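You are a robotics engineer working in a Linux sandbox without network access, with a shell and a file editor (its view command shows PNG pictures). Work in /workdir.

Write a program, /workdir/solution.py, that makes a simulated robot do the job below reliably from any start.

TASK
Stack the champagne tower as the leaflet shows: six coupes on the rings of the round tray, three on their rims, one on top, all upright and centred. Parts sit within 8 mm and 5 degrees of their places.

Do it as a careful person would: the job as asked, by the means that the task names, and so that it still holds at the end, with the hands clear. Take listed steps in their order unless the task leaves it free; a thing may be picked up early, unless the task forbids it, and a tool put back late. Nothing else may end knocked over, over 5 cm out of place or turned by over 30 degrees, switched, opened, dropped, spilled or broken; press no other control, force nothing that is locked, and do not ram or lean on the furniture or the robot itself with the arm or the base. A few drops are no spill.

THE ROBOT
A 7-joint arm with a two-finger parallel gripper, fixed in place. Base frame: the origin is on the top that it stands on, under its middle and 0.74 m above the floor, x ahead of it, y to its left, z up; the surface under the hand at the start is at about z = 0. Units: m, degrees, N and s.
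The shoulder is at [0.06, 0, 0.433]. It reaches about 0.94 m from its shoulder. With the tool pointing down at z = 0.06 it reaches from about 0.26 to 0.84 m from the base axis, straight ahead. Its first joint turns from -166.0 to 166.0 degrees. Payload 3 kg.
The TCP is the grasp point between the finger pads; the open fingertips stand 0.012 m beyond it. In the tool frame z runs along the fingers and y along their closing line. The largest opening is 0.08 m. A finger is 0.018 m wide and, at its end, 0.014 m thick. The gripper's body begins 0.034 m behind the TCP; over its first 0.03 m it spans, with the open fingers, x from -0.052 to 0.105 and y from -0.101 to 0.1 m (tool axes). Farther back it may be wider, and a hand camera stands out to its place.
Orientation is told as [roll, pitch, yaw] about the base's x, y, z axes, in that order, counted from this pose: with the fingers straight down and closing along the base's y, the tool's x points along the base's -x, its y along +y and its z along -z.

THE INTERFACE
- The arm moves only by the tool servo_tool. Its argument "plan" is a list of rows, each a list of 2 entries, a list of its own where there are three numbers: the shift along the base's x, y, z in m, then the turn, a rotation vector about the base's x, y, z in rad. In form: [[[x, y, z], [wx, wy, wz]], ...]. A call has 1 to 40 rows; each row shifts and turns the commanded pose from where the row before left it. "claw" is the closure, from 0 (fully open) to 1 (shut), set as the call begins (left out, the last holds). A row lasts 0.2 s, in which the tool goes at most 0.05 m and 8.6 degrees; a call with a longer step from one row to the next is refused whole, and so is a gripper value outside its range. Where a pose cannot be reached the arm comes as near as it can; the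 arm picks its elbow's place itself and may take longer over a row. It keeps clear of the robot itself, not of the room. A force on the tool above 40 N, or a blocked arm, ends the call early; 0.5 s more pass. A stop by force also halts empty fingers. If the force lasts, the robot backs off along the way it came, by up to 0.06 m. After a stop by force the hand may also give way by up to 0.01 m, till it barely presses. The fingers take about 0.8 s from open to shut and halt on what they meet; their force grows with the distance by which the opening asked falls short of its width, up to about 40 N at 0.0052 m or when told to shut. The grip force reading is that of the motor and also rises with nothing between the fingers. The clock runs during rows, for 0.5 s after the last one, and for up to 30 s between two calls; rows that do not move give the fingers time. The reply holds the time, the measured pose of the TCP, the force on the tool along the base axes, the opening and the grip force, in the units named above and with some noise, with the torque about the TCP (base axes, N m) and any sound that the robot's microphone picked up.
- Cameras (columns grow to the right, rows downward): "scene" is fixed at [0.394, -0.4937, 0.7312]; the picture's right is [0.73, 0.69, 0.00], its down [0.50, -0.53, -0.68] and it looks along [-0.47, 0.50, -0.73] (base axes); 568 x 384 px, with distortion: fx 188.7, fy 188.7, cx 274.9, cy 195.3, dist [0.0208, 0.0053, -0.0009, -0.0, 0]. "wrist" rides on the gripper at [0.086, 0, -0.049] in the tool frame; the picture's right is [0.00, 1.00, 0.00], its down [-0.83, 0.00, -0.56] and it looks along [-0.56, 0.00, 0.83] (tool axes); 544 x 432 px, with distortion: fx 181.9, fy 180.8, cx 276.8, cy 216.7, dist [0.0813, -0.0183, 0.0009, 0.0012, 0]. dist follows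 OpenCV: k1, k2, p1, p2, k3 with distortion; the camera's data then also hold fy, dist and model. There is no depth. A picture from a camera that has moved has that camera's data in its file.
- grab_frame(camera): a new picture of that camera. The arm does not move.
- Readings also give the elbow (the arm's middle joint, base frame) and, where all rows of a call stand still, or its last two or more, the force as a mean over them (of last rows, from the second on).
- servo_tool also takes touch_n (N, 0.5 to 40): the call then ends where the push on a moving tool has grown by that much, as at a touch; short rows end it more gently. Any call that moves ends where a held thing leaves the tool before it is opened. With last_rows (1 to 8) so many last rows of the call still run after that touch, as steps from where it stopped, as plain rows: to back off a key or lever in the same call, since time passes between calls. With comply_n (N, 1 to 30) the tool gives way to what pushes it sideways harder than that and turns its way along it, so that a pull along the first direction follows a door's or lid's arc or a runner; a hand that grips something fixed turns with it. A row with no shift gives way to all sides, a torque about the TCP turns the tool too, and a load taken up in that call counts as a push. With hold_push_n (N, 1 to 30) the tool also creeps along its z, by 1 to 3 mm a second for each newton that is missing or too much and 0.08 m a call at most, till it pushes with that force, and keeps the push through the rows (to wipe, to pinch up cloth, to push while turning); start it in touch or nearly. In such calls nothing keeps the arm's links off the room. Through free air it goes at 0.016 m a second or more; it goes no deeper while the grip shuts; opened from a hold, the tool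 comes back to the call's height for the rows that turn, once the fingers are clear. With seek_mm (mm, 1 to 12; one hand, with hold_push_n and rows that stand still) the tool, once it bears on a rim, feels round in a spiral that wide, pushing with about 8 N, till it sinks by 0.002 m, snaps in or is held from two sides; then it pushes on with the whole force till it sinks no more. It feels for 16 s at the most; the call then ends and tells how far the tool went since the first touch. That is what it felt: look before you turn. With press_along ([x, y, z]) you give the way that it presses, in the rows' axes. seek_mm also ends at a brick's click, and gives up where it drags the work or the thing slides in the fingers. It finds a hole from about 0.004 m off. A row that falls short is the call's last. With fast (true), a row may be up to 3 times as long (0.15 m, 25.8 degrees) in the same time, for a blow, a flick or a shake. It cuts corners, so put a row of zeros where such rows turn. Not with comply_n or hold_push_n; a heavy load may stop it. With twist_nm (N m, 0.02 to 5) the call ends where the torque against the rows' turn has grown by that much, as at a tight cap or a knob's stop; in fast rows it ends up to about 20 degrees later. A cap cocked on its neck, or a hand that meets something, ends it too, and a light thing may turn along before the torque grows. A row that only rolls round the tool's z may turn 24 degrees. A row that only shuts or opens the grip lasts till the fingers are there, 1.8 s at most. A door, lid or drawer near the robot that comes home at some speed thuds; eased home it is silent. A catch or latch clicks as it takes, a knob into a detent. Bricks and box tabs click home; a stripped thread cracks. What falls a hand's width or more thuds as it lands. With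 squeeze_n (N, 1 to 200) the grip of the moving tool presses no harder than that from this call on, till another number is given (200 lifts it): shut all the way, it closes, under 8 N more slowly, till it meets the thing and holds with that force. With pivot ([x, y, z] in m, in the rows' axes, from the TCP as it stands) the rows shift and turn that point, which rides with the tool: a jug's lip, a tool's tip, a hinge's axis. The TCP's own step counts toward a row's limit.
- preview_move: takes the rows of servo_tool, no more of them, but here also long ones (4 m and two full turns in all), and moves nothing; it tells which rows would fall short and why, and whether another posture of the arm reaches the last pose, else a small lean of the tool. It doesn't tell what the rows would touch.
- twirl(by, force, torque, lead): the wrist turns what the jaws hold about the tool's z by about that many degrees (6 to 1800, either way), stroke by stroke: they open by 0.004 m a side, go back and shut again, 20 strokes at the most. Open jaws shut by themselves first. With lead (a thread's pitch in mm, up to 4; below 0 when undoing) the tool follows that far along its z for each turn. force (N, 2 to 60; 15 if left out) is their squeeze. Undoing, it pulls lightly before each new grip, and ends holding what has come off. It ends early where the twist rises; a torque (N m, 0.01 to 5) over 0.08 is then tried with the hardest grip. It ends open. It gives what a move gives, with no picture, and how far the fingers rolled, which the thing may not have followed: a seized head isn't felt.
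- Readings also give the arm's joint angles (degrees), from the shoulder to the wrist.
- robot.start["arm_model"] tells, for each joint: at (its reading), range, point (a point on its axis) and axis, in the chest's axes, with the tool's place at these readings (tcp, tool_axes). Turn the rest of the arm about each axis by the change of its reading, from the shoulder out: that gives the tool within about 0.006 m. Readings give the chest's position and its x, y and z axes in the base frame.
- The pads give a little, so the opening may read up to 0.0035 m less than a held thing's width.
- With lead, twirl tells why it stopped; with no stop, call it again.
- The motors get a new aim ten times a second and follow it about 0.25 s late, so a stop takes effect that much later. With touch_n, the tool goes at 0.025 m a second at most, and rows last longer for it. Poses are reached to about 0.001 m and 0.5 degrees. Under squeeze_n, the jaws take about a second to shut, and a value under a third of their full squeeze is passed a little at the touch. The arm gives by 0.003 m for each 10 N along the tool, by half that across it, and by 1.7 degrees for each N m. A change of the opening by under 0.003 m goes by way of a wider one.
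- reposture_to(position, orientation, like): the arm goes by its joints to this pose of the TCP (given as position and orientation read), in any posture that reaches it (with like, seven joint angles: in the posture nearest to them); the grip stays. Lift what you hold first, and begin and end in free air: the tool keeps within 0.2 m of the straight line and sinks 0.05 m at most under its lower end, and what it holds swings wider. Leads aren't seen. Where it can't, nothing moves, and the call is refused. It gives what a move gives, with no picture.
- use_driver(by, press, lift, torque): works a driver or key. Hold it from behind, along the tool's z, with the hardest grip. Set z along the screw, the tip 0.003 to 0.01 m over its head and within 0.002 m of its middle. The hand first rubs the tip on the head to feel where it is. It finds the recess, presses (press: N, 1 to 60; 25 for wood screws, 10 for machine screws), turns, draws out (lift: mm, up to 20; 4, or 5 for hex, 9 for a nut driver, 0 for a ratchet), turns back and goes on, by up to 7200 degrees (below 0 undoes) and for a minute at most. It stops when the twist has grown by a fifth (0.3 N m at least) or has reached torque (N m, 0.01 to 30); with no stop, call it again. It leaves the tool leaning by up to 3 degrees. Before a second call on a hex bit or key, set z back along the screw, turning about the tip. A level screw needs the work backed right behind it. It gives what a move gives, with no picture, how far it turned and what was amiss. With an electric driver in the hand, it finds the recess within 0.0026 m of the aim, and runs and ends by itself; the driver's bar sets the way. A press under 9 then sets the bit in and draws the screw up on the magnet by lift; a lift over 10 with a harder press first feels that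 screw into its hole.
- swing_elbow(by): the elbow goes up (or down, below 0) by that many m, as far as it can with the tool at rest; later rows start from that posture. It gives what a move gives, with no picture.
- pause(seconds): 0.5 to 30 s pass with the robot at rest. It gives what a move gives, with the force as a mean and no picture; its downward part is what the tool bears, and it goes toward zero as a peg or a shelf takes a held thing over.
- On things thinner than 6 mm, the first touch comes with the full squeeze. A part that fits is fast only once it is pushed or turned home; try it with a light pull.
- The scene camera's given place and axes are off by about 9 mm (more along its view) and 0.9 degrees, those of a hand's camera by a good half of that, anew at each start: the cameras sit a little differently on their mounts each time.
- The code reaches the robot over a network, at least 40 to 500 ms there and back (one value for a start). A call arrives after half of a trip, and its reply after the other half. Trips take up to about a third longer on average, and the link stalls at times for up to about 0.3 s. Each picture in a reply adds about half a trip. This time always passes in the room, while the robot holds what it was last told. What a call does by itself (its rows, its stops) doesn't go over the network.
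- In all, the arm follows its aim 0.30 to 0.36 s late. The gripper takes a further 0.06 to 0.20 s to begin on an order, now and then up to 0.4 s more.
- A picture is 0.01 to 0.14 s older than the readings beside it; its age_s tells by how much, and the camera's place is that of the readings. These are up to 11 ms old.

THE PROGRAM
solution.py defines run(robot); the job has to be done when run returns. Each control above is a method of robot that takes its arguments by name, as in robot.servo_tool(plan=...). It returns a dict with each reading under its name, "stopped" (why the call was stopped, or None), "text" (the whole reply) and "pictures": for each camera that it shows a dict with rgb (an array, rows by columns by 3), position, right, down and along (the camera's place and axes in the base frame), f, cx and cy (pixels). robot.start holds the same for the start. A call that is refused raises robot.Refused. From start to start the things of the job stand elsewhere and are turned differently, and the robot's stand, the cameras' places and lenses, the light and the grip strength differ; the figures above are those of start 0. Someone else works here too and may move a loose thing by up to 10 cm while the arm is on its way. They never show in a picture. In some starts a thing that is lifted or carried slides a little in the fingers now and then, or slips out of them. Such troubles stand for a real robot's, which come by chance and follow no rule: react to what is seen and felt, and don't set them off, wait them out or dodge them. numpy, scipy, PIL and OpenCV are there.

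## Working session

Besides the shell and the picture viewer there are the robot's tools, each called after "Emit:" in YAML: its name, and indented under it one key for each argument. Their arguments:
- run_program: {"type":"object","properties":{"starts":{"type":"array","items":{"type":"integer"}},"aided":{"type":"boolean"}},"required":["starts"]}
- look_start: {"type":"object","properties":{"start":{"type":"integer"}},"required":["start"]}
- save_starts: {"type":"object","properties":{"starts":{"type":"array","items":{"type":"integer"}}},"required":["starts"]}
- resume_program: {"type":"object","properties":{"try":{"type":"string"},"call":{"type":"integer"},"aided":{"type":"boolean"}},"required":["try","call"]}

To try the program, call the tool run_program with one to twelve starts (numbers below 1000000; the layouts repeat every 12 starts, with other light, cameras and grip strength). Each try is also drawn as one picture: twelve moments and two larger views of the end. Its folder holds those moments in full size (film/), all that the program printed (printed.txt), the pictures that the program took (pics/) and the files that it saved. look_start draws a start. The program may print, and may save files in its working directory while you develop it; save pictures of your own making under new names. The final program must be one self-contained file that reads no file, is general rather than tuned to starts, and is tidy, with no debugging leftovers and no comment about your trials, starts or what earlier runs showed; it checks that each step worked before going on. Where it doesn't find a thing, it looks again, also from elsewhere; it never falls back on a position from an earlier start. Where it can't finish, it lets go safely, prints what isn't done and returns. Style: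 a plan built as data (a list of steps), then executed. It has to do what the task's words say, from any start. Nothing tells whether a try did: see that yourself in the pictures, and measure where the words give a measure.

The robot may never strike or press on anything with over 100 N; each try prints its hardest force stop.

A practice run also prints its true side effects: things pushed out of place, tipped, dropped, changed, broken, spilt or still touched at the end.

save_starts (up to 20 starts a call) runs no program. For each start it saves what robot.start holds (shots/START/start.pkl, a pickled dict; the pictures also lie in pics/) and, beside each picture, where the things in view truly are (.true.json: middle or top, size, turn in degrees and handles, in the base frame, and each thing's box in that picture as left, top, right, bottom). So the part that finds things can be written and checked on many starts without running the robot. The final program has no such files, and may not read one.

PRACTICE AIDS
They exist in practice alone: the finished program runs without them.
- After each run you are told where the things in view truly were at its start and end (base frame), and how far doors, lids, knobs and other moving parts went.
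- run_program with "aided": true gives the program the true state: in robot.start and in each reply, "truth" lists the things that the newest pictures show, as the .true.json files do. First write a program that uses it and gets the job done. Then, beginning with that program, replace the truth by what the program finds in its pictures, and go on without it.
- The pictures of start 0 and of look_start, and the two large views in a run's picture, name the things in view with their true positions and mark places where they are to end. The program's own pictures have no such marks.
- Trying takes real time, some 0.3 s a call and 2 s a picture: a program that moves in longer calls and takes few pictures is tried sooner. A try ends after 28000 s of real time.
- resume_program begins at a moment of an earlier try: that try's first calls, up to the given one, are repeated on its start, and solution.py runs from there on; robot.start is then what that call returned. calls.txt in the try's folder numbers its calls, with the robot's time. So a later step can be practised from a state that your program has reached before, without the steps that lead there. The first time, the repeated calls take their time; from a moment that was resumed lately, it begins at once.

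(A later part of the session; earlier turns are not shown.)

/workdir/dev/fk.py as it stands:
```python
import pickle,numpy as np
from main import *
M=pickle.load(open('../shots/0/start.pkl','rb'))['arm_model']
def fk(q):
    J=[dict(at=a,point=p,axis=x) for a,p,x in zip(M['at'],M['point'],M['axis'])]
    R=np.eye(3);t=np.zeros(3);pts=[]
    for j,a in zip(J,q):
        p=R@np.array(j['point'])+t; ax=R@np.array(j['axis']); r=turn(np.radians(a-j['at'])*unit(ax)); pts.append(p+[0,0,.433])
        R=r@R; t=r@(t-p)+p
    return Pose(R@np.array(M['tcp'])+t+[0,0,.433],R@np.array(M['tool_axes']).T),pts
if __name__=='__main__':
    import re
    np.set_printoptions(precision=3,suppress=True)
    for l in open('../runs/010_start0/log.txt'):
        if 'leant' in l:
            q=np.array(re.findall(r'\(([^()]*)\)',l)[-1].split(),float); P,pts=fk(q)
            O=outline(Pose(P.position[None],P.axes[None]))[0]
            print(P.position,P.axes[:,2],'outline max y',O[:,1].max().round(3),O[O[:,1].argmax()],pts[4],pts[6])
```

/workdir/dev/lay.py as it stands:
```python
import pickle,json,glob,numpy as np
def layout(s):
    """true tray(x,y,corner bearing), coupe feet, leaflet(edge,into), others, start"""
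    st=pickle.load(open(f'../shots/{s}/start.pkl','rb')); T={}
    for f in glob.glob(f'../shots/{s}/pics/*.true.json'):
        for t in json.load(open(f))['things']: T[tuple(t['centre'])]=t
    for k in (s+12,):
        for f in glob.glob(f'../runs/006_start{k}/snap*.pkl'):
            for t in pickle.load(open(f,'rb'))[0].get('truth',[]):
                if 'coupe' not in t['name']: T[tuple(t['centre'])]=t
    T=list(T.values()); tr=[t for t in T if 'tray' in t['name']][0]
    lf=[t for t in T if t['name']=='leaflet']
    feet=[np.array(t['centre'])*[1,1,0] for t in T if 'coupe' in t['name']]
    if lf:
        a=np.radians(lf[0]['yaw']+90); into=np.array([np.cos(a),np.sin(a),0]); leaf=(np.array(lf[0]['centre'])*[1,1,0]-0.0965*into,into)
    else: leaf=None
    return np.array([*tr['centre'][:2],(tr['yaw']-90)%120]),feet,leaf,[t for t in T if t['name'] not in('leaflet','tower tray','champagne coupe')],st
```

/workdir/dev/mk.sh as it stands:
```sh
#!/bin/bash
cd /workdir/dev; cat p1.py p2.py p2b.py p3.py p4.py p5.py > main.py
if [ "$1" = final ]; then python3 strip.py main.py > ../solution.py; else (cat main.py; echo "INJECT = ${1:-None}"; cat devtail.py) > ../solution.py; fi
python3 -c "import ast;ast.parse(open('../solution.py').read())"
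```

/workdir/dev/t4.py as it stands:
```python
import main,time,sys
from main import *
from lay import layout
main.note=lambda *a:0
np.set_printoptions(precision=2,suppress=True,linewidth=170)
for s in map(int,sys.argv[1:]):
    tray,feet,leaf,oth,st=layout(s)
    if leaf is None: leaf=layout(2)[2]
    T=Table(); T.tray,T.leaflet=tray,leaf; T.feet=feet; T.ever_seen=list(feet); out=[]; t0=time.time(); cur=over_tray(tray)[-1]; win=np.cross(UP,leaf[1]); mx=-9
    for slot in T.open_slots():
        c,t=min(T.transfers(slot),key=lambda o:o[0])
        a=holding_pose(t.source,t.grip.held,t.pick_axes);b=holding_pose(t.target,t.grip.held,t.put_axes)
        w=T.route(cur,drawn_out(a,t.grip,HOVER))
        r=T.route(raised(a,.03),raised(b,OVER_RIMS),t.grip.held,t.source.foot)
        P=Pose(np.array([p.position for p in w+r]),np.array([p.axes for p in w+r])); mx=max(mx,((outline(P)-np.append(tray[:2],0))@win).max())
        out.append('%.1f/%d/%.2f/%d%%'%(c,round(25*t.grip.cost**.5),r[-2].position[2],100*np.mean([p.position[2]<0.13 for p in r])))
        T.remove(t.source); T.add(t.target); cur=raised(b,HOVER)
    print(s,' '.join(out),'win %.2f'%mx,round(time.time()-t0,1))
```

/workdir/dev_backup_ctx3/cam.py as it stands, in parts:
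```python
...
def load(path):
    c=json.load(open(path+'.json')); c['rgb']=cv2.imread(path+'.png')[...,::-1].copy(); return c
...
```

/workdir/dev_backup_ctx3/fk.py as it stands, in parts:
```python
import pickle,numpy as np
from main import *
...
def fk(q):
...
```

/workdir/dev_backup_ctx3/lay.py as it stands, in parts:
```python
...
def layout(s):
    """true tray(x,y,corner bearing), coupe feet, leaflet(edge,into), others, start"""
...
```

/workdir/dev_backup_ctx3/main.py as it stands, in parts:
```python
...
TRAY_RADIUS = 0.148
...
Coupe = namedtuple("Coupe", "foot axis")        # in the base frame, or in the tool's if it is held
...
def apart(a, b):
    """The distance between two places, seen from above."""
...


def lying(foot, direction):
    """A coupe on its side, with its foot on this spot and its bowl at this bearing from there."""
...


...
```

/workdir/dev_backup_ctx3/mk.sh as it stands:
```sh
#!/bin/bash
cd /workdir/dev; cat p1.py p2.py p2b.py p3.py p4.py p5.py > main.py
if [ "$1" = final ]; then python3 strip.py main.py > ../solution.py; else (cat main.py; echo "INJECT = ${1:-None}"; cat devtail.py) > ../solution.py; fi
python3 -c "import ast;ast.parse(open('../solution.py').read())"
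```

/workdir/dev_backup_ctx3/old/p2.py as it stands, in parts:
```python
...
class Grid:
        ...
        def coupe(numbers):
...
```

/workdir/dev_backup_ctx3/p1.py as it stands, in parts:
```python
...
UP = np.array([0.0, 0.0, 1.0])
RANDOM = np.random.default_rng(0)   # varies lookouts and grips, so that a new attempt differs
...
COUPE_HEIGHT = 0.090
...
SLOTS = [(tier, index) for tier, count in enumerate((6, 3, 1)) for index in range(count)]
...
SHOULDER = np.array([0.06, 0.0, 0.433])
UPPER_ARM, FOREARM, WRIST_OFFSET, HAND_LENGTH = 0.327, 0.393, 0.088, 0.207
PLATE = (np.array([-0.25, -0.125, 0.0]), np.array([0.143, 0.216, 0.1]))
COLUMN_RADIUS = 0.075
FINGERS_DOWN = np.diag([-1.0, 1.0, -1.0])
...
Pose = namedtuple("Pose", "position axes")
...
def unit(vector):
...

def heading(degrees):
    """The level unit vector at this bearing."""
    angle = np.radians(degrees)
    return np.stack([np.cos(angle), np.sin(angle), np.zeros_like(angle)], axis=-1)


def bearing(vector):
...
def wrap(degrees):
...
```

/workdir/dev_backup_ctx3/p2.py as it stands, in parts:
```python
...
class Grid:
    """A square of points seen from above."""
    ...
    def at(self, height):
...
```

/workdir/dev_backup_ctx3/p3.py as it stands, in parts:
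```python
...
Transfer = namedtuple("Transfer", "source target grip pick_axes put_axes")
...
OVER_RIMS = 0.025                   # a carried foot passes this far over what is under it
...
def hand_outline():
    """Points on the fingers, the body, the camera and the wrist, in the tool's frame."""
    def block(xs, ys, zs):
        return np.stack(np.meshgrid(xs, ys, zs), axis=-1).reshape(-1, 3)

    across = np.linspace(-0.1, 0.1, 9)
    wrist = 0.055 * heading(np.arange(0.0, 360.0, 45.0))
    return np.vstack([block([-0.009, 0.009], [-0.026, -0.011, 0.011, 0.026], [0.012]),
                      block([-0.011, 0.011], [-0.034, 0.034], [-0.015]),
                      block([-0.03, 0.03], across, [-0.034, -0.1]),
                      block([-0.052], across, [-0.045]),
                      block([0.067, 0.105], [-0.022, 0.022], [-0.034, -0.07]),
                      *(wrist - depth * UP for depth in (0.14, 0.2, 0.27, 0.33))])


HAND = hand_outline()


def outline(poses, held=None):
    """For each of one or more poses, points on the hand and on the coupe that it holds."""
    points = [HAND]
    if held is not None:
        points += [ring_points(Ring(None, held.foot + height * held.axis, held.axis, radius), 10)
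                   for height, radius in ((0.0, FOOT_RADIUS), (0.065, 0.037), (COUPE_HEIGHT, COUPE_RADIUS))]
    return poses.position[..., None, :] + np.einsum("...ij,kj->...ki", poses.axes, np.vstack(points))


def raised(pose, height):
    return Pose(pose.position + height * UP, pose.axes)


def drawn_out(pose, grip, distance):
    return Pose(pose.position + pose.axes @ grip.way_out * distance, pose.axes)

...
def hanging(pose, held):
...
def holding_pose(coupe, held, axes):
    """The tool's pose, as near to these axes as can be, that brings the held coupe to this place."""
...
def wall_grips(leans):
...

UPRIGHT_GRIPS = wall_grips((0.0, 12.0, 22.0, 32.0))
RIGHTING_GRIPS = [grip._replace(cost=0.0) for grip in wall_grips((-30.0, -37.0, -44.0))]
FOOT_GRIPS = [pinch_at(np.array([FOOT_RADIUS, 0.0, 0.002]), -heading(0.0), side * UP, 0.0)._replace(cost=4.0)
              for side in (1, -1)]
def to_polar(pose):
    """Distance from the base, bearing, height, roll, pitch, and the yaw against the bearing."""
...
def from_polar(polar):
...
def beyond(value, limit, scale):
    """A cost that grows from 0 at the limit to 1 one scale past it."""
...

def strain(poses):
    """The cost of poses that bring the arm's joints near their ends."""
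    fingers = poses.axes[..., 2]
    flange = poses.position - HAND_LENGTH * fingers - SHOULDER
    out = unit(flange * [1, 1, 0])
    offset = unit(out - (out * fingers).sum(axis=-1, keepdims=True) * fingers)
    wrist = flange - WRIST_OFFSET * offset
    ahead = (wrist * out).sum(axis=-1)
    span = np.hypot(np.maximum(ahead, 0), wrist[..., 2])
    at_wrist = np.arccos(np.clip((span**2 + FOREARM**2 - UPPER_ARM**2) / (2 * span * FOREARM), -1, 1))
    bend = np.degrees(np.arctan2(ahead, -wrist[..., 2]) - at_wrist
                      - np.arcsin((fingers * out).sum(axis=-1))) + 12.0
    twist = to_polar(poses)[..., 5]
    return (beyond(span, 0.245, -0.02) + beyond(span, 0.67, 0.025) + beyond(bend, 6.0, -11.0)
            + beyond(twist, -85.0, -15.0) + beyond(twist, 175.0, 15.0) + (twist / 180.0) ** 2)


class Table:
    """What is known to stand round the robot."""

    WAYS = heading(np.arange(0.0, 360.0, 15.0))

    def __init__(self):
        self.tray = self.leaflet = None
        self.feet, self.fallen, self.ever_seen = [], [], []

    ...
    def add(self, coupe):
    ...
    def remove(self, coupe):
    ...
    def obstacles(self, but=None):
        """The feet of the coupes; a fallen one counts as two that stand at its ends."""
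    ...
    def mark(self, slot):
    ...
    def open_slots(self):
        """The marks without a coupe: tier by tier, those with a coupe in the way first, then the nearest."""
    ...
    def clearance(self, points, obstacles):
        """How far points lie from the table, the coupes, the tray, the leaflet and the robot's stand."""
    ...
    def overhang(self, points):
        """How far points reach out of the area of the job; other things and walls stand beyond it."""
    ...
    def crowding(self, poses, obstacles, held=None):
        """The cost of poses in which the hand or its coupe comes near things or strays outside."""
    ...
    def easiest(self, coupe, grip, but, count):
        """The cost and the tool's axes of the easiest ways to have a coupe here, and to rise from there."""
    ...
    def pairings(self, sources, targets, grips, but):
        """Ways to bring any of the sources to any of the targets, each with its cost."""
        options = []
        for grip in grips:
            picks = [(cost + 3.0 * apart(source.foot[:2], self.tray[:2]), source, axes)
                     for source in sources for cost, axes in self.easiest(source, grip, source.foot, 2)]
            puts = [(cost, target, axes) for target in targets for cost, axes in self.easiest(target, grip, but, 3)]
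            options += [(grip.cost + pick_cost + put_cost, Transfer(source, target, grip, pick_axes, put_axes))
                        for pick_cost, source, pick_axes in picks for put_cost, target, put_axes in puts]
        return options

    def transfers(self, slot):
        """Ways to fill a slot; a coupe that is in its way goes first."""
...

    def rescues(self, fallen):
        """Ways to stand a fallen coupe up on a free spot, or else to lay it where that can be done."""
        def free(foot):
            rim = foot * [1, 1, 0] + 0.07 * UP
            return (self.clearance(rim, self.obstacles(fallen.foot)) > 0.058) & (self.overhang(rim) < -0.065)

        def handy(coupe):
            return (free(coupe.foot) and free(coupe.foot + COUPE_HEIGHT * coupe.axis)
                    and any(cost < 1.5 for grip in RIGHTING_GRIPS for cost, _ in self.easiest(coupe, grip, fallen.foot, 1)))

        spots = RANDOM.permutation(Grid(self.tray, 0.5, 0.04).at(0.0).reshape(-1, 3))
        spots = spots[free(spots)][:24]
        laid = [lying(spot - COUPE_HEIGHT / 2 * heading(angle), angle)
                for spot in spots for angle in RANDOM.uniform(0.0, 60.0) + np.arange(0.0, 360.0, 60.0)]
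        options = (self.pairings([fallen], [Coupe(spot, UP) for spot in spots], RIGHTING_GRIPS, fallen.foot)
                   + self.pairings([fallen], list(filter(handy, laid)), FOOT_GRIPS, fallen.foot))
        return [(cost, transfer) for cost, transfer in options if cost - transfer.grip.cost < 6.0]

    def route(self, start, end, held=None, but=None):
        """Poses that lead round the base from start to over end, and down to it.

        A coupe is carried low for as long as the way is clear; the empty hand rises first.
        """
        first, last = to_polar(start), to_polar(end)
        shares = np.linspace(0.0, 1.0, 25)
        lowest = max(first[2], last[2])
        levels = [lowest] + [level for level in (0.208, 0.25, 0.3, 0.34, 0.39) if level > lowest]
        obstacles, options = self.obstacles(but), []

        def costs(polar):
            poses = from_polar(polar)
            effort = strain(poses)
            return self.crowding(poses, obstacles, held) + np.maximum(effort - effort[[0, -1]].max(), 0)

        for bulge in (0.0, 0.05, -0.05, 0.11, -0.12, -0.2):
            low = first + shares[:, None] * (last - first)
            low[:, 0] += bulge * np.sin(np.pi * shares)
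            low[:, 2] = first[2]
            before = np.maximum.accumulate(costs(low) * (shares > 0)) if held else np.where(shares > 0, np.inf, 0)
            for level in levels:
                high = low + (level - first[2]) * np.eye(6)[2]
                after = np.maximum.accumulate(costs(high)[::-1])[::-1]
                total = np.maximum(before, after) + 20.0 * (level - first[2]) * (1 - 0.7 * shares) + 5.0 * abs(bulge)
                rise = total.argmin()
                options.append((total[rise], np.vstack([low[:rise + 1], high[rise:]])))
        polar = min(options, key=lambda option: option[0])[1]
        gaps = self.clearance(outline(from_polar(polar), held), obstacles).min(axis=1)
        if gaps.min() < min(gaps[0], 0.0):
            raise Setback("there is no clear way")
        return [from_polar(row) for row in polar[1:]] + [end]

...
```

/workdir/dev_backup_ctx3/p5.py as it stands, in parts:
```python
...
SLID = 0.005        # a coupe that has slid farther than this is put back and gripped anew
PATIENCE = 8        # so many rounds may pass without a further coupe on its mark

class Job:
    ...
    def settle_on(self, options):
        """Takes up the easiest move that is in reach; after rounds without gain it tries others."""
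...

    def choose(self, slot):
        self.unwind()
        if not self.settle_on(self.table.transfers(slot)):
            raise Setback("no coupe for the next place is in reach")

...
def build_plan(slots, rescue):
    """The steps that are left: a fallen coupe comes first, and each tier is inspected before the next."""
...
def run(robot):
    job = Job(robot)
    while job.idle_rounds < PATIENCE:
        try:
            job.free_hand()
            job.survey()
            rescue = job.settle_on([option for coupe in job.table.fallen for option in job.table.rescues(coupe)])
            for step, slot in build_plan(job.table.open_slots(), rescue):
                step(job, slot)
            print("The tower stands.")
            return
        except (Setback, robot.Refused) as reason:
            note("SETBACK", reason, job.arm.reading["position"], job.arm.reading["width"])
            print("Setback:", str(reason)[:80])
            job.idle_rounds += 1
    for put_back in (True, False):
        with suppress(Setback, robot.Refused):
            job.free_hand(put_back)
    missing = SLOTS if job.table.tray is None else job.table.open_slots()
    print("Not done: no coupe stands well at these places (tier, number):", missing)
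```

```bash
cd /workdir/dev; cat > t17.py <<'EOF'
from fk import *
import re,glob
np.set_printoptions(precision=1,suppress=True,linewidth=170)
def dot(a,b): return (a*b).sum(axis=-1)
rows=[]
for f in glob.glob('../runs/01[3-7]*/log.txt'):
    for l in open(f):
        m=re.search(r'PIC wrist t \S+ \((.*?)\) \((.*?)\) \S+ q \((.*?)\)',l)
        if m: rows.append([float(x) for g in m.groups() for x in g.split()])
R=np.array(rows); R=R[R[:,2]<0.33]; print(len(R))
P=Pose(R[:,:3],Rotation.from_euler('xyz',R[:,3:6],degrees=True).as_matrix()@FINGERS_DOWN); Q=R[:,6:]
F=[fk(q)[1] for q in Q]; W=np.array([f[4] for f in F]); E=np.array([f[3] for f in F])
def model(poses,mix):
    fingers = poses.axes[..., 2]
    flange = poses.position - HAND_LENGTH * fingers - SHOULDER
    level=unit(np.cross(UP,flange)); hinge=unit(mix*unit(np.cross(flange,fingers))+(1-mix)*level)
    offset=unit(np.cross(fingers,hinge)); wrist=flange-WRIST_OFFSET*offset
    span=np.linalg.norm(wrist,axis=-1); at=np.arccos(np.clip((span**2 + FOREARM**2 - UPPER_ARM**2) / (2 * span * FOREARM), -1, 1))
    q6=np.degrees(np.arctan2(dot(wrist,offset),dot(wrist,fingers))-at)-12.1
    q7=wrap(np.degrees(np.arctan2(dot(offset,poses.axes[...,1]),-dot(offset,poses.axes[...,0])))+45)-45
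    elbow=wrist-FOREARM*(np.cos(at)[:,None]*unit(wrist)-np.sin(at)[:,None]*unit(np.cross(wrist,hinge)))
    swing=np.degrees(np.arccos(np.clip(dot(hinge,level),-1,1)))
    return wrist+SHOULDER,elbow+SHOULDER,q6,q7,swing
for mix in (0,.5,1):
    w,e,q6,q7,sw=model(P,mix); pc=lambda x:np.percentile(np.abs(x),[50,90,99,100])
    print(mix,'wrist mm',pc(1000*np.linalg.norm(w-W,axis=1)),'wz',pc(1000*(w-W)[:,2]),'elbow',pc(1000*np.linalg.norm(e-E,axis=1)),'q6',pc(q6-Q[:,5]),'q7',pc(q7-Q[:,6]))
print('q pct');print(np.percentile(Q,[0,1,5,50,95,99,100],axis=0)); print('elbow z',np.percentile(E[:,2]*1000,[0,1,5,50]),'wrist z',np.percentile(W[:,2]*1000,[0,1,5,50]))
bad=np.where((np.abs(Q[:,4])>90)|(np.abs(Q[:,2])>60))[0]
last=None
for i in bad:
    if last is None or i-last>1: print(to_polar(Pose(P.position[i],P.axes[i]))*[100,1,100,1,1,1],Q[i],'q6 %.0f q7 %.0f sw %.0f'%(q6[i],q7[i],sw[i]))
    last=i
EOF
python3 t17.py
```

```text
1719
0 wrist mm [ 17.1  53.1 106.6 175.8] wz [ 5.9 13.9 48.  77.9] elbow [ 26.1  66.8 202.2 349.2] q6 [ 0.6  5.7 27.6 73.6] q7 [  9.4  31.9  68.4 161.8]
0.5 wrist mm [ 17.3  50.4  98.2 176.1] wz [ 5.9 13.7 39.2 83.5] elbow [ 27.1  71.2 170.3 411.7] q6 [ 0.6  5.6 27.6 73.6] q7 [  9.5  30.5  64.1 163.1]
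1 wrist mm [ 17.4  49.2  92.  176.4] wz [ 5.8 13.5 34.6 87.4] elbow [ 33.1  91.1 234.7 468.7] q6 [ 0.6  5.6 27.6 73.6] q7 [  9.6  29.7  58.8 164.4]
q pct
[[-162.   -72.  -156.    51.  -164.   -30.  -105. ]
 [ -88.6  -28.   -64.    62.   -65.   -11.   -93.6]
 [ -66.1  -10.   -31.    77.   -43.     2.   -66. ]
 [ -17.    23.     0.   140.    -1.    29.     4. ]
 [  37.1   58.    27.   168.    43.    60.    68. ]
 [  64.6   68.8   41.   171.    64.    77.    83.5]
 [ 120.    77.   140.   173.   117.    88.   119. ]]
elbow z [436.7 471.6 532.7 692. ] wrist z [182.2 271.6 304.7 345. ]
[ 39.3  47.7   9.8  -8.9 -12.2  -3. ] [  13.   29.   24.  144. -106.   18.   95.] q6 -16 q7 15 sw 12
[ 40.5 -63.9  20.9  -8.4  12.1 188.2] [ -89.   20.   17.  129. -164.  -23.  -32.] q6 6 q7 -196 sw 11
[ 15.8 -27.1  13.8   9.9  32.5  47.2] [ 72.  25. -67. 173.  37.  39. -55.] q6 33 q7 -31 sw 9
[23.1 -6.5 20.9 11.1 21.8 48.2] [ 52. -22. -63. 168. -36.  53. -15.] q6 45 q7 -41 sw 6
[ 30.3  -3.7  20.8  -9.4  -0.4 -41. ] [112.  27. -98. 166.  42.  33.  16.] q6 26 q7 46 sw 7
[ 15.7 -27.6  20.6  10.9  32.   45.4] [102.  63. -88. 172.  56.  79. -74.] q6 52 q7 -32 sw 9
[ 15.7 -28.2  20.7  11.   31.7  46.4] [102.  62. -89. 173.  55.  78. -74.] q6 52 q7 -33 sw 9
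[ 16.   -5.3  20.6 -11.2  30.1 -49.9] [ 106.   48. -100.  173.   57.   78.   -5.] q6 51 q7 36 sw 9
[ 31.6 -32.4  21.1   9.4   0.1  25. ] [-93. -15.  67. 165.  46.  33. -62.] q6 24 q7 -30 sw 8
[ 45.1 -70.8   6.5  27.   31.5 -91.1] [  60.  -55. -156.  141.  -45.  -30.  104.] q6 -24 q7 54 sw 49
[ 28.8 -16.4  29.4   9.9  -0.4  68.8] [-142.   53.  115.  164.  -46.   66.  -34.] q6 50 q7 -70 sw 4
[ 32.   -2.9  20.7  -9.4  -0.2 -57.1] [ 56. -10. -63. 164. -29.  31.  80.] q6 28 q7 60 sw 5
[ 51.2 -22.9  20.8 -10.6 -44.3 -41.4] [ 47.  36. -64. 140. -57.  11. 117.] q6 3 q7 74 sw 46
[ 53.6 -20.   20.7 -12.  -36.6 -20.9] [ 44.  40. -65. 139. -51.  -7.  91.] q6 -8 q7 47 sw 34
[ 53.1 -42.3  20.8 -11.9 -36.5 -21.2] [ 24.  40. -65. 142. -42.  -7.  84.] q6 -9 q7 47 sw 34
[ 44.5 -27.8  20.9 -13.2 -43.2 -49.5] [ 53.  30. -69. 148. -49.  22. 117.] q6 14 q7 82 sw 45
[ 50.9 -32.3  20.8 -11.6 -36.8 -24. ] [ 40.  40. -64. 148. -15.  -8.  64.] q6 -8 q7 51 sw 35
[ 40.3 -29.3  20.8  -7.9 -36.6 -36.6] [ 61.  37. -84. 158. -65.  -4. 119.] q6 -8 q7 67 sw 37
[ 28.9 -16.2  29.6   9.7  -0.4  68.8] [-144.   50.  118.  164.  -42.   63.  -37.] q6 50 q7 -70 sw 4
[ 34.8 -50.9   9.1 -27.4  15.7  50.3] [-44.  24.  -1. 150. -99.  29.  48.] q6 -10 q7 -20 sw 35
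[ 40.1 -79.8  10.2  10.9  -6.5 -26.2] [-86.  28.  15. 140. 103.  -1. -71.] q6 -13 q7 18 sw 9
[ 33.3 -16.4   9.8   6.   -6.4   0.4] [  3.  24.  -7. 150. 107.   7. -94.] q6 -15 q7 -8 sw 7
```

```bash
cd /workdir/dev; python3 -c "
from fk import *
np.set_printoptions(precision=3,suppress=True)
P,pts=fk([120.2,-66.6,-140.9,82.3,-111.1,28.1,76.3]); print(P.position,P.axes[:,2]); print(np.array(pts)[3:])
f=P.axes[:,2]; fl=P.position-HAND_LENGTH*f-SHOULDER; h=unit(np.cross(fl,f)); print(fl-WRIST_OFFSET*np.cross(f,h)+SHOULDER)
"; grep -n "tray \[" ../runs/017_start41/log.txt | head -2; grep -n "stand\|hold\|SETBACK" ../runs/017_start41/log.txt | sed -n 44,62p | cut -c1-200; ls ../runs/017_start41/film
```

```text
[ 0.745 -0.363  0.136] [ 0.489 -0.45  -0.747]
[[ 0.264 -0.247  0.5  ]
 [ 0.584 -0.333  0.289]
 [ 0.584 -0.333  0.289]
 [ 0.697 -0.318  0.211]]
[ 0.573 -0.261  0.239]
9:#12 tray [ 0.5 -0.3 91. ] [ 3.5 -0.1 1.3 0. -0.3 0.3] [1. 1. 1. 1. 1.] 0.696
227:#211 hold [ 0.3269 -0.2394 0.0751] tilt 0.189 slid [-0.2951 -1.1155] moved 0.2309 [[0.8833 0.65 ]] 0.005
230:#213 hold [ 0.4233 -0.3207 0.2064] tilt 0.7387 slid [-0.2278 -1.9023] moved 0.5249 [[0.8833 0.7833]] 0.005
233:#215 hold [ 0.4233 -0.3208 0.1797] tilt 0.08583 slid [-0.3025 -1.8182] moved 0.5276 [[0.8667 0.7 ]] 0.005
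236:#217 hold [ 0.4241 -0.3207 0.1514] tilt 0.06287 slid [-0.0056 -1.5246] moved 0.3688 [[0.85 0.7 ]] 0.005
240:#223 stand [ 0.4235 -0.3205 0.095 ] [ 0.0013 -0.0001 0. ] [[0.8667 0.6167]]
249:#235 hold [ 0.8014 -0.3874 0.0753] tilt 0.5276 slid [-0.0356 -1.0972] moved 1.784 [[0.8167 0.8333]] 0.0036
252:#237 hold [ 0.6468 -0.3779 0.0761] tilt 0.3729 slid [ 0.3249 -1.2464] moved 1.081 [[0.9 0.85]] 0.0035
255:#239 hold [ 0.5103 -0.3176 0.2078] tilt 0.2517 slid [-0.1033 -1.0125] moved 0.6134 [[0.8833 0.8333]] 0.0035
258:#241 hold [ 0.5097 -0.317 0.1813] tilt 0.2742 slid [-0.1489 -0.9565] moved 0.3036 [[0.9 0.8333]] 0.0035
261:#245 hold [ 0.5117 -0.3195 0.1515] tilt 0.05787 slid [ 0.1192 -0.9469] moved 0.1841 [[0.8667 0.8667]] 0.0035
265:#252 stand [ 0.51 -0.319 0.095] [ 0.0005 -0.0009 0. ] [[0.85 0.7667]]
273:#260 SETBACK no coupe for the next place is in reach (0.3744 -0.2602 0.3805) 0.0224
281:#268 SETBACK no coupe for the next place is in reach (0.3772 -0.2572 0.3816) 0.0224
290:#277 SETBACK no coupe for the next place is in reach (0.3839 -0.2493 0.3831) 0.0224
309:#297 hold [ 0.2955 -0.401 0.0651] tilt 83.41 slid [ 1.3453 -1.156 ] moved 1.53 [[0.8167 0.9667]] 0.0045
312:#299 hold [ 0.7318 -0.3975 0.1625] tilt 3.125 slid [ 3.9 -1.2] moved 7.884 [[0.8 0.9333]] 0.0041
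316:#301 hold [ 0.7272 -0.3956 0.0888] tilt 0.64 slid [ 3.7 -1.4] moved 0.6921 [[0.75 1. ]] 0.0041
328:#306 hold [ 0.7227 -0.3935 0.0495] tilt 0.7983 slid [ 3.9 -0.7] moved 0.5583 [[0.75 1. ]] 0.0041
357:#323 SETBACK a coupe still lies on its side (0.5611 -0.2734 0.3815) 0.0219
00_0s.png
01_21s.png
02_45s.png
03_85s.png
04_108s.png
05_139s.png
06_177s.png
07_232s.png
08_292s.png
09_405s.png
10_521s.png
11_648s.png
```

```bash
cd /workdir/dev; python3 - <<'EOF'
s=open('p3.py').read()
def rep(a,b):
    global s
    assert s.count(a)==1,(s.count(a),a)
    s=s.replace(a,b)
rep('''    """Points on the fingers, the body, the camera and the wrist, in the tool's frame."""''','''    """Points on the fingers, the body, the camera and the flange, in the tool's frame."""''')
rep('''    wrist = 0.055 * heading(np.arange(0.0, 360.0, 45.0))
''','''    flange = 0.055 * heading(np.arange(0.0, 360.0, 45.0))
''')
rep('''*(wrist - depth * UP for depth''','''*(flange - depth * UP for depth''')
rep('''HAND = hand_outline()


def outline(poses, held=None):
    """For each of one or more poses, points on the hand and on the coupe that it holds."""
''','''HAND = hand_outline()
UNDER_WRIST = np.vstack([0.085 * heading(np.arange(0.0, 360.0, 60.0)) - 0.07 * UP, -0.115 * UP])


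def wrist_of(poses):
    """The wrist, told from the shoulder, and the way from it to the hand's axis.

    The arm is taken to lie in one plane with the fingers.
    """
    fingers = poses.axes[..., 2]
    flange = poses.position - HAND_LENGTH * fingers - SHOULDER
    offset = unit(flange - dot(flange, fingers)[..., None] * fingers)
    return flange - WRIST_OFFSET * offset, offset


def outline(poses, held=None):
    """For each of one or more poses, points on the wrist, the hand and the coupe that it holds."""
''')
rep('''    return poses.position[..., None, :] + np.einsum("...ij,kj->...ki", poses.axes, np.vstack(points))
''','''    hand = poses.position[..., None, :] + np.vstack(points) @ np.swapaxes(poses.axes, -1, -2)
    return np.concatenate([hand, SHOULDER + wrist_of(poses)[0][..., None, :] + UNDER_WRIST], axis=-2)
''')
a=s.index('def strain(poses):'); b=s.index('class Table:')
s=s[:a]+'''def strain(poses):
    """The cost of poses that bring the arm's joints near their ends, or its elbow far aside."""
    fingers = poses.axes[..., 2]
    wrist, offset = wrist_of(poses)
    span = np.linalg.norm(wrist, axis=-1)
    at_wrist = np.arccos(np.clip((span**2 + FOREARM**2 - UPPER_ARM**2) / (2 * span * FOREARM), -1, 1))
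    bend = np.degrees(np.arctan2(dot(wrist, offset), dot(wrist, fingers)) - at_wrist) - FOREARM_KINK
    swing = np.degrees(np.arccos(np.clip(dot(np.cross(offset, fingers), unit(np.cross(UP, wrist))), -1, 1)))
    twist = wrap(bearing(-np.einsum("...i,...ij->...j", offset, poses.axes)) - 45.0) + 45.0
    return (beyond(span, 0.25, -0.015) + beyond(span, 0.67, 0.025) + beyond(bend, -8.0, -9.0)
            + beyond(swing, 22.0, 15.0) + beyond(twist, -75.0, -15.0) + beyond(twist, 170.0, 15.0)
            + (twist / 180.0) ** 2)


'''+s[b:]
rep('''UPRIGHT_GRIPS = wall_grips((0.0, 12.0, 22.0, 32.0))''','''UPRIGHT_GRIPS = wall_grips((0.0, 12.0, 22.0, 32.0, 40.0))''')
rep('''        A coupe is carried low for as long as the way is clear; the empty hand rises first.
''','''        A coupe is carried low for as long as the way is clear; the empty hand rises early.
''')
rep('''        obstacles, options = self.obstacles(but), []

        def costs(polar):
            poses = from_polar(polar)
            effort = strain(poses)
            return self.crowding(poses, obstacles, held) + np.maximum(effort - effort[[0, -1]].max(), 0)
''','''        obstacles, options = self.obstacles(but), []
        needed = max(strain(start), strain(end))
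        delay = 1.0 - 0.7 * shares if held else 1.0 + 0.5 * shares

        def costs(polar):
            poses = from_polar(polar)
            return self.crowding(poses, obstacles, held) + np.maximum(strain(poses) - needed, 0)
''')
rep('''            before = np.maximum.accumulate(costs(low) * (shares > 0)) if held else np.where(shares > 0, np.inf, 0)
''','''            before = np.maximum.accumulate(costs(low) * (shares > 0))
''')
rep('''20.0 * (level - first[2]) * (1 - 0.7 * shares)''','''20.0 * (level - first[2]) * delay''')
open('p3.py','w').write(s)
s=open('p1.py').read()
rep('''def heading(degrees):''','''def dot(a, b):
    return (a * b).sum(axis=-1)


def heading(degrees):''')
rep('''UPPER_ARM, FOREARM, WRIST_OFFSET, HAND_LENGTH = 0.327, 0.393, 0.088, 0.207
''','''UPPER_ARM, FOREARM, WRIST_OFFSET, HAND_LENGTH = 0.327, 0.393, 0.088, 0.207
FOREARM_KINK = 12.0                 # degrees between the forearm's own axis and the line to the elbow
''')
open('p1.py','w').write(s)
EOF
./mk.sh; python3 - <<'EOF'
import sys; sys.path.insert(0,'/workdir/dev')
from main import *
for tw in (0,60,-60,170):
    p=from_polar([.5,30,.1,0,0,tw]); w,o=wrist_of(p); print(tw, wrap(bearing(-np.einsum("...i,...ij->...j", o, p.axes)) - 45.0) + 45.0, strain(p), np.cross(o,p.axes[:,2]), unit(np.cross(UP,w)))
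EOF
```

```text
0 0.0 0.0 [-0.5        0.8660254  0.       ] [-0.5        0.8660254  0.       ]
60 60.0 0.1111111111111111 [-0.5        0.8660254  0.       ] [-0.5        0.8660254  0.       ]
-60 -60.0 0.1111111111111111 [-0.5        0.8660254  0.       ] [-0.5        0.8660254  0.       ]
170 170.0 0.8919753086419753 [-0.5        0.8660254  0.       ] [-0.5        0.8660254  0.       ]
```

```bash
cd /workdir/dev; (python3 t4.py 0 1 2 3 4 5 > o1.txt &  python3 t4.py 6 7 8 9 10 11 > o2.txt; wait); cat o1.txt o2.txt
```

```text
0 4.9/40/0.12/100% 2.8/32/0.21/84% 1.7/22/0.21/61% 0.9/0/0.21/88% 1.0/0/0.21/84% 1.2/12/0.21/15% 2.8/32/0.21/30% 1.3/0/0.25/42% 1.2/0/0.30/30% 1.6/12/0.30/38% win 0.41 6.4
1 0.7/0/0.12/100% 0.7/0/0.21/69% 0.9/0/0.21/80% 1.0/0/0.21/19% 1.1/0/0.21/69% 1.0/0/0.21/23% 1.3/0/0.21/42% 1.5/0/0.25/57% 1.7/22/0.30/53% 4.8/22/0.30/50% win 0.40 6.2
2 0.7/0/0.12/100% 0.8/0/0.21/80% 1.0/0/0.21/84% 1.0/0/0.21/15% 1.1/0/0.21/23% 1.2/12/0.21/15% 1.2/0/0.21/42% 1.3/0/0.30/38% 1.2/0/0.30/30% 1.3/0/0.30/42% win 0.42 5.7
3 0.7/0/0.12/100% 0.8/0/0.21/11% 0.8/0/0.21/69% 0.9/0/0.21/88% 1.0/0/0.21/76% 1.3/0/0.21/42% 1.1/0/0.21/38% 2.1/22/0.25/50% 2.6/12/0.25/53% 2.5/32/0.30/57% win 0.41 6.3
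4 0.8/0/0.12/100% 1.0/12/0.21/61% 0.8/0/0.21/57% 0.9/0/0.21/88% 1.0/0/0.21/76% 1.3/0/0.21/42% 1.2/0/0.21/42% 1.8/12/0.25/50% 2.5/22/0.30/53% 3.0/22/0.30/42% win 0.43 5.9
5 0.7/0/0.12/100% 0.8/0/0.21/76% 0.9/0/0.21/69% 0.9/0/0.21/92% 1.2/0/0.21/42% 1.1/0/0.21/26% 1.2/0/0.21/38% 1.3/0/0.25/53% 2.3/12/0.25/50% 2.5/22/0.30/57% win 0.41 6.1
6 0.8/0/0.12/100% 0.8/0/0.21/80% 1.0/0/0.21/84% 1.0/0/0.21/3% 1.2/0/0.21/19% 1.0/0/0.21/19% 1.2/0/0.21/38% 1.2/0/0.25/46% 1.3/0/0.30/34% 3.0/22/0.30/42% win 0.44 6.2
7 8.8/40/0.12/100% 2.7/32/0.21/92% 1.9/22/0.21/65% 0.9/0/0.21/65% 0.9/0/0.21/50% 1.2/12/0.21/15% 3.4/32/0.21/38% 1.5/0/0.25/30% 1.3/0/0.30/30% 2.0/12/0.30/38% win 0.43 6.2
8 0.8/0/0.12/100% 0.9/0/0.21/80% 0.9/0/0.21/61% 0.9/0/0.21/92% 1.1/0/0.21/15% 1.2/0/0.21/38% 1.2/0/0.21/38% 1.6/22/0.25/42% 2.2/22/0.30/34% 3.2/22/0.30/53% win 0.43 5.6
9 0.7/0/0.12/100% 0.7/0/0.21/76% 1.0/0/0.21/84% 1.1/0/0.21/3% 1.1/0/0.21/15% 1.1/0/0.21/19% 1.1/0/0.21/30% 1.2/0/0.25/57% 1.4/12/0.30/30% 4.0/22/0.30/42% win 0.43 6.1
10 0.7/0/0.12/100% 0.8/0/0.21/73% 1.0/0/0.21/73% 0.9/0/0.21/92% 1.2/0/0.21/26% 1.3/0/0.21/42% 1.3/0/0.21/42% 1.5/0/0.25/57% 1.6/0/0.25/61% 2.0/22/0.30/57% win 0.43 5.6
11 4.5/40/0.12/100% 1.5/22/0.21/92% 1.3/12/0.21/92% 0.8/0/0.21/88% 1.2/0/0.21/73% 1.2/0/0.21/42% 2.5/32/0.21/34% 1.1/0/0.25/30% 1.2/0/0.25/57% 1.5/0/0.30/30% win 0.42 6.3
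```

```bash
cd /workdir/dev; python3 - <<'EOF'
s=open('p3.py').read()
def rep(a,b):
    global s
    assert s.count(a)==1,(s.count(a),a)
    s=s.replace(a,b)
rep('''            picks = [(cost + 3.0 * apart(source.foot[:2], self.tray[:2]), source, axes)
                     for source in sources for cost, axes in self.easiest(source, grip, source.foot, 2)]
            puts = [(cost, target, axes) for target in targets for cost, axes in self.easiest(target, grip, but, 3)]
            options += [(grip.cost + pick_cost + put_cost, Transfer(source, target, grip, pick_axes, put_axes))
''','''            picks = [(cost, source, axes) for source in sources for cost, axes in self.easiest(source, grip, source.foot, 2)]
            puts = [(cost, target, axes) for target in targets for cost, axes in self.easiest(target, grip, but, 3)]
            options += [(grip.cost + pick_cost + put_cost + 3.0 * apart(source.foot, target.foot),
                         Transfer(source, target, grip, pick_axes, put_axes))
''')
open('p3.py','w').write(s)
EOF
./mk.sh
cat > t14.py <<'EOF'
import main,time,sys,copy,pickle,os
from main import *
from lay import layout
main.note=lambda *a:0
np.set_printoptions(precision=2,suppress=True,linewidth=170)
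def cases(s,n=3):
    f=f'cases_{s}.pkl'
    if os.path.exists(f): return pickle.load(open(f,'rb'))
    rng=np.random.default_rng(s)
    tray,feet,leaf,oth,st=layout(s)
    if leaf is None: leaf=layout(2)[2]
    T=Table(); T.tray,T.leaflet=tray,leaf; T.feet=feet; T.ever_seen=list(feet); out=[]
    for slot in T.open_slots():
        c,t=min(T.transfers(slot),key=lambda o:o[0])
        a=holding_pose(t.source,t.grip.held,t.pick_axes);b=holding_pose(t.target,t.grip.held,t.put_axes)
        r=T.route(raised(a,.03),raised(b,OVER_RIMS),t.grip.held,t.source.foot); T.remove(t.source)
        for k in range(n):
            for _ in range(500):
                h=hanging(r[rng.integers(len(r))] if k else raised(a,.03),t.grip.held).foot; ang=rng.uniform(0,360)
                p=h*[1,1,0]+np.append(rng.normal(0,.015+.4*h[2],2),0); c=lying(p,ang)
                if all(T.clearance(q*[1,1,0]+.06*UP,T.feet)>.04 and (apart(q[:2],tray[:2])>TRAY_RADIUS+.03) for q in (c.foot,c.foot+.09*c.axis)): break
            out.append((tray,leaf,list(T.ever_seen),list(T.feet),tuple(c)))
        T.add(t.target)
    pickle.dump(out,open(f,'wb')); return out
def table(case):
    T=Table(); T.tray,T.leaflet,T.ever_seen,T.feet,c=case; c=Coupe(*c); T.fallen=[c]; return T,c
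if __name__=='__main__':
  for s in map(int,sys.argv[1:]):
    out=[];t0=time.time()
    for case in cases(s):
        T,c=table(case)
        b=[min((T.easiest(c,g,c.foot,1)+[(99,0)])[0][0] for g in G) for G in (RIGHTING_GRIPS,FOOT_GRIPS)]
        out.append('%.0f/%.0f'%(min(b[0],99),min(b[1],99)))
    print(s,' '.join(out),round(time.time()-t0))
EOF
(python3 t14.py 0 1 2 3 4 5 > o1.txt &  python3 t14.py 6 7 8 9 10 11 > o2.txt; wait); cat o1.txt o2.txt
```

```text
0 99/9 45/1 99/1 12/14 99/2 71/3 72/0 99/3 74/20 23/11 99/0 99/4 99/1 42/0 22/3 17/0 99/6 99/0 99/4 99/0 91/0 99/3 99/2 97/4 99/8 64/0 79/0 39/6 66/0 99/0 6
1 22/0 91/0 99/0 99/1 99/2 99/0 99/8 44/0 16/1 28/36 99/0 99/0 9/0 94/0 38/0 70/0 13/0 4/0 4/26 99/0 23/0 45/11 99/0 10/0 99/0 56/0 99/4 99/7 99/3 99/1 6
2 99/1 99/0 80/0 7/14 14/13 22/0 62/1 59/16 99/12 99/4 64/0 22/29 99/12 99/0 89/13 99/12 5/0 9/0 1/3 18/0 58/1 63/6 92/2 99/0 2/52 58/0 99/0 99/3 48/0 76/0 6
3 0/31 99/1 99/0 10/7 16/3 99/0 9/6 7/5 71/0 99/0 99/0 99/0 20/7 99/1 3/65 99/1 99/0 99/1 99/7 70/0 99/0 0/56 53/1 11/6 99/65 99/2 61/10 61/0 47/2 30/0 6
4 0/49 50/1 1/6 11/5 25/0 63/1 16/27 99/5 54/0 99/0 99/0 36/14 99/0 73/0 99/0 99/22 99/0 2/0 99/5 60/0 99/1 0/9 52/0 55/0 18/0 99/0 97/0 2/14 99/1 99/11 6
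5 71/11 99/0 61/1 16/21 99/0 99/0 15/3 99/0 10/0 10/13 99/0 14/1 2/17 99/0 6/6 99/5 99/3 97/0 99/5 72/1 55/0 99/2 66/1 1/8 99/1 17/24 18/1 61/0 99/2 9/0 6
6 42/2 88/2 88/0 99/3 99/1 72/2 21/13 99/0 95/4 35/5 12/7 99/1 99/1 2/27 99/0 16/2 99/1 2/0 21/0 4/7 99/6 6/2 99/1 92/0 82/0 18/0 48/0 2/44 40/0 99/0 6
7 99/6 29/24 79/27 99/14 99/0 49/5 38/13 99/1 65/0 99/0 99/3 99/2 18/13 13/7 17/1 82/0 36/2 99/0 96/3 10/3 99/11 99/1 38/15 84/0 72/5 66/3 64/0 99/2 43/6 92/0 6
8 99/0 17/13 61/0 2/22 84/2 91/3 20/10 99/1 99/5 99/1 46/0 6/0 2/21 46/0 15/0 4/4 70/0 86/0 5/6 99/0 99/1 38/9 41/0 99/18 99/6 99/1 99/0 99/33 4/6 1/13 6
9 42/1 59/5 99/2 12/10 99/0 55/0 14/17 95/4 25/17 99/1 8/0 15/20 99/1 99/1 27/14 35/2 99/0 99/11 12/2 68/16 99/6 99/1 33/4 17/0 99/1 12/2 89/0 1/26 99/0 99/0 6
10 99/1 50/0 80/1 99/0 49/3 55/0 98/1 21/2 86/3 99/0 10/0 3/18 3/20 99/0 3/8 4/33 99/0 6/11 4/8 25/0 29/1 38/4 7/3 0/18 99/1 99/1 37/8 99/0 16/3 55/30 6
11 99/1 49/2 41/50 99/0 15/0 50/0 99/2 99/2 45/16 59/4 99/0 17/37 99/13 3/2 99/1 81/1 10/5 99/1 9/36 29/12 47/9 99/0 31/0 5/0 16/17 99/0 12/8 68/3 34/0 20/8 6
```

```bash
cd /workdir/dev; cat > t18.py <<'EOF'
from main import *
T=Table()
print('r    '+' '.join('%4d'%a for a in range(-180,180,20)))
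for r in (.2,.25,.3,.35,.4,.45,.5,.55,.6,.65,.7,.75):
    out=[]
    for a in range(-180,180,20):
        c=lying(SHOULDER*[1,1,0]+r*heading(-30.)-.045*heading(a-30.),a-30.)
        out.append(min((T.easiest(c,g,c.foot,1)+[(99,0)])[0][0] for g in RIGHTING_GRIPS))
    c=Coupe(SHOULDER*[1,1,0]+r*heading(-30.),UP)
    b=min(((T.easiest(c,g,c.foot,1)+[(99,0)])[0]+(g,) for g in RIGHTING_GRIPS),key=lambda o:o[0])
    print('%.2f '%r+' '.join('%4.1f'%min(o,99) for o in out),' put %.1f'%b[0],to_polar(holding_pose(c,b[2].held,b[1]))[3:].round(0))
EOF
python3 t18.py
```

```text
r    -180 -160 -140 -120 -100  -80  -60  -40  -20    0   20   40   60   80  100  120  140  160
0.20 99.0 99.0 90.2 17.7  0.8  0.4  0.1  0.1  0.1  0.1  0.1  0.1  0.1  0.2  0.6  4.1 35.1 99.0  put 0.6 [ 12. -36. 111.]
0.25 99.0 99.0 31.0  2.4  0.8  0.3  0.1  0.1  0.1  0.1  0.1  0.1  0.1  0.3  0.8  1.7 14.5 66.7  put 0.4 [ 12. -29.  93.]
0.30 99.0 40.4  4.9  2.0  0.9  0.3  0.1  0.1  0.1  0.1  0.1  0.1  0.1  0.3  0.8  2.0  4.4 36.8  put 0.4 [ 12. -29.  93.]
0.35 61.9 16.4  4.4  2.2  1.1  0.4  0.2  0.1  0.1  0.1  0.1  0.1  0.2  0.4  0.9  2.2  4.5 16.7  put 0.4 [ 12. -29.  93.]
0.40 35.6 15.0  4.4  2.3  1.2  0.5  0.2  0.1  0.1  0.1  0.1  0.1  0.2  0.5  1.1  2.3  4.3 12.5  put 0.4 [ 12. -29.  94.]
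0.45 31.9 13.0  4.2  2.3  1.2  0.6  0.2  0.1  0.1  0.1  0.1  0.1  0.2  0.5  1.2  2.3  3.9 11.0  put 0.4 [ 12. -29.  94.]
0.50 26.0 11.5  4.0  2.3  1.3  0.7  0.2  0.1  0.1  0.1  0.1  0.1  0.2  0.6  1.3  2.3  3.6  8.5  put 0.4 [ 12. -29. 101.]
0.55 18.9 10.9  3.8  2.2  1.4  0.7  0.2  0.1  0.1  0.1  0.1  0.1  0.2  0.7  1.4  2.3  3.1  6.3  put 0.4 [ 12. -29. 101.]
0.60 13.2 10.9  3.1  2.2  1.4  0.8  0.2  0.1  1.9  4.4  1.9  0.2  0.2  0.7  1.4  2.2  2.6  4.8  put 0.3 [ 12. -29.  15.]
0.65  8.7 10.1  2.9  2.1  1.4  1.0  0.4  2.3 10.6 16.3 10.6  2.3  0.4  0.8  1.4  2.1  2.2  3.2  put 0.1 [ 12. -29.   8.]
0.70  5.2  9.5  2.7  2.1  1.7  1.1  2.0 11.1 26.7 35.9 26.7 10.7  2.1  0.9  1.6  2.1  1.6  1.9  put 0.0 [-12. -29.   7.]
0.75  2.6  7.9  2.4  2.0  2.6  2.1  8.9 26.9 50.1 63.2 50.1 26.2  8.5  2.0  1.6  2.0  1.2  1.0  put 0.0 [ 12. -29.  -8.]
```

```bash
cd /workdir/dev; cat > t19.py <<'EOF'
from t14 import *
rows=[]
for s in range(12):
    for case in cases(s):
        T,c=table(case); r=[]
        for k in range(3):
            if k==1: T.feet=[np.array(T.mark(q)) for q in SLOTS[:9]]
            if k==2: T.overhang=lambda p:np.zeros(p.shape[:-1])
            r+=[min((T.easiest(c,g,c.foot,1)+[(99,0)])[0][0] for g in G) for G in (RIGHTING_GRIPS,FOOT_GRIPS)]
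        rows.append(r)
R=np.array(rows)
for th in (3,5,8,12):
    print(th,'now W/F',(R[:,:2]<th).mean(0),'end W/F',(R[:,2:4]<th).mean(0),'any',(R[:,:4].min(1)<th).mean(),'no overhang',(R[:,4:]<th).mean(0),(R.min(1)<th).mean())
EOF
python3 t19.py
```

```text
3 now W/F [0.06 0.61] end W/F [0.05 0.64] any 0.8027777777777778 no overhang [0.43 0.77] 0.9388888888888889
5 now W/F [0.09 0.7 ] end W/F [0.07 0.73] any 0.8888888888888888 no overhang [0.49 0.82] 0.9666666666666667
8 now W/F [0.12 0.79] end W/F [0.11 0.81] any 0.9444444444444444 no overhang [0.53 0.87] 0.9833333333333333
12 now W/F [0.16 0.84] end W/F [0.17 0.88] any 0.9694444444444444 no overhang [0.56 0.92] 0.9888888888888889
```

```bash
cd /workdir/dev; python3 - <<'EOF'
s=open('p3.py').read()
def rep(a,b):
    global s
    assert s.count(a)==1,(s.count(a),a)
    s=s.replace(a,b)
a=s.index('    def rescues(self, fallen):'); b=s.index('    def route(self')
s=s[:a]+'''    def rescues(self, fallen, limit):
        """Ways to stand a fallen coupe up on a free spot, or else to lay it where that can be done."""
        def free(foot):
            rim = foot * [1, 1, 0] + 0.07 * UP
            return (self.clearance(rim, self.obstacles(fallen.foot)) > 0.058) & (self.overhang(rim) < -0.065)

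        def ease(coupe, grips):
            return min([cost for grip in grips for cost, _ in self.easiest(coupe, grip, fallen.foot, 1)] + [np.inf])

        spots = Grid(self.tray, 0.5, 0.04).at(0.0).reshape(-1, 3)
        spots = sorted(spots[free(spots)], key=lambda spot: apart(spot, fallen.foot) + RANDOM.uniform(0.0, 0.4))
        options = self.pairings([fallen], [Coupe(spot, UP) for spot in spots[:40]], RIGHTING_GRIPS, fallen.foot)
        if ease(fallen, FOOT_GRIPS) < limit:
            laid = [lying(spot - COUPE_HEIGHT / 2 * heading(angle), angle)
                    for spot in spots[:80] for angle in RANDOM.uniform(0.0, 36.0) + np.arange(0.0, 360.0, 36.0)]
            handy = [coupe for coupe in laid if free(coupe.foot) and free(coupe.foot + COUPE_HEIGHT * coupe.axis)
                     and ease(coupe, RIGHTING_GRIPS[-1::-3]) < 1.5]
            options += self.pairings([fallen], handy, FOOT_GRIPS, fallen.foot)
        return [(cost, transfer) for cost, transfer in options if cost - transfer.grip.cost < limit]

'''+s[b:]
open('p3.py','w').write(s)
EOF
./mk.sh
cat > t20.py <<'EOF'
from t14 import *
for s in map(int,sys.argv[1:]):
    out=[];t0=time.time()
    for case in cases(s)[1::4]:
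        for k in range(2):
            T,c=table(case); r=''
            if k: T.feet=[np.array(T.mark(q)) for q in SLOTS[:9]]
            for step in range(2):
                O=T.rescues(c,9)
                if not O: r+='-'; break
                cst,t=min(O,key=lambda o:o[0]); r+='%s%.0f'%('F' if t.grip.cost else 'W',cst-t.grip.cost)
                if not t.grip.cost: break
                c=t.target; T.fallen=[c]
            out.append(r+(' |' if k else ''))
    print(s,' '.join(out),round(time.time()-t0),flush=True)
EOF
(python3 t20.py 0 1 2 3 4 5 > o1.txt &  python3 t20.py 6 7 8 9 10 11 > o2.txt; wait); cat o1.txt o2.txt
```

```text
0 - - | - - | - F6W2 | - - | - F3W3 | F7W3 F6W3 | F1W4 F6W2 | F4W3 F3W2 | 53
1 - F2W2 | - F1W1 | - - | - F1W2 | W5 F2W2 | - F1W2 | F0W2 F0W2 | F3W3 F3W1 | 63
2 - F2W1 | - F2W2 | F7W2 F6W1 | - F1W1 | F5W2 F4W3 | F8W2 F7W2 | F3W1 F2W3 | F1W1 F1W3 | 69
3 - - | - F2W2 | F3W2 F9W2 | F8W2 F7W1 | - F3W2 | W1 W1 | F7W3 F3W2 | F0W2 F0W3 | 63
4 - F6W2 | - F4W2 | - F2W1 | - F1W2 | W3 F3W2 | W1 W1 | F2W1 F1W2 | - - | 55
5 - F7W2 | - F2W2 | - F2W3 | - F3W1 | - F5W2 | F3W3 F0W2 | - - | F1W2 F1W2 | 62
6 - - | - F6W2 | - F5W2 | W4 W3 | W3 F4W2 | W8 W5 | F1W3 F1W2 | F4W2 F4W2 | 52
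7 - - | - F6W3 | - F2W3 | - W7 | F6W2 F1W3 | - F5W2 | F4W4 F6W2 | F4W2 F2W2 | 61
8 - F2W2 | - F6W2 | F4W1 F2W2 | F2W3 F3W2 | F0W2 F2W2 | - F0W2 | F1W2 F1W2 | W2 W2 | 68
9 - F4W3 | - F4W2 | F3W3 F7W3 | - F3W2 | - - | F7W2 F4W2 | F5W2 F5W2 | F5W2 F6W3 | 62
10 - F2W2 | - F0W2 | - - | - F7W2 | W7 W8 | F6W3 F5W2 | F3W2 F3W1 | - - | 53
11 - - | - - | - F7W2 | W5 F5W2 | F8W4 F6W2 | F2W2 F1W2 | F7W3 F4W2 | - - | 52
```

```bash
cd /workdir/dev; python3 - <<'EOF'
s=open('p5.py').read()
def rep(a,b):
    global s
    assert s.count(a)==1,(s.count(a),a)
    s=s.replace(a,b)
rep('''PATIENCE = 8  ''','''PATIENCE = 10 ''')
rep('''    def choose(self, slot):
''','''    def choose_rescue(self):
        """Whether a fallen coupe can be taken up; after rounds without gain a tighter way will do."""
        limit = min(4.5 + 1.5 * self.idle_rounds, 9.0)
        return self.settle_on([option for coupe in self.table.fallen for option in self.table.rescues(coupe, limit)])

    def choose(self, slot):
''')
rep('''            rescue = job.settle_on([option for coupe in job.table.fallen for option in job.table.rescues(coupe)])
            for step, slot in build_plan(job.table.open_slots(), rescue):
''','''            for step, slot in build_plan(job.table.open_slots(), job.choose_rescue()):
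''')
open('p5.py','w').write(s)
EOF
./mk.sh "(3,9)"
```

```text
(no output)
```

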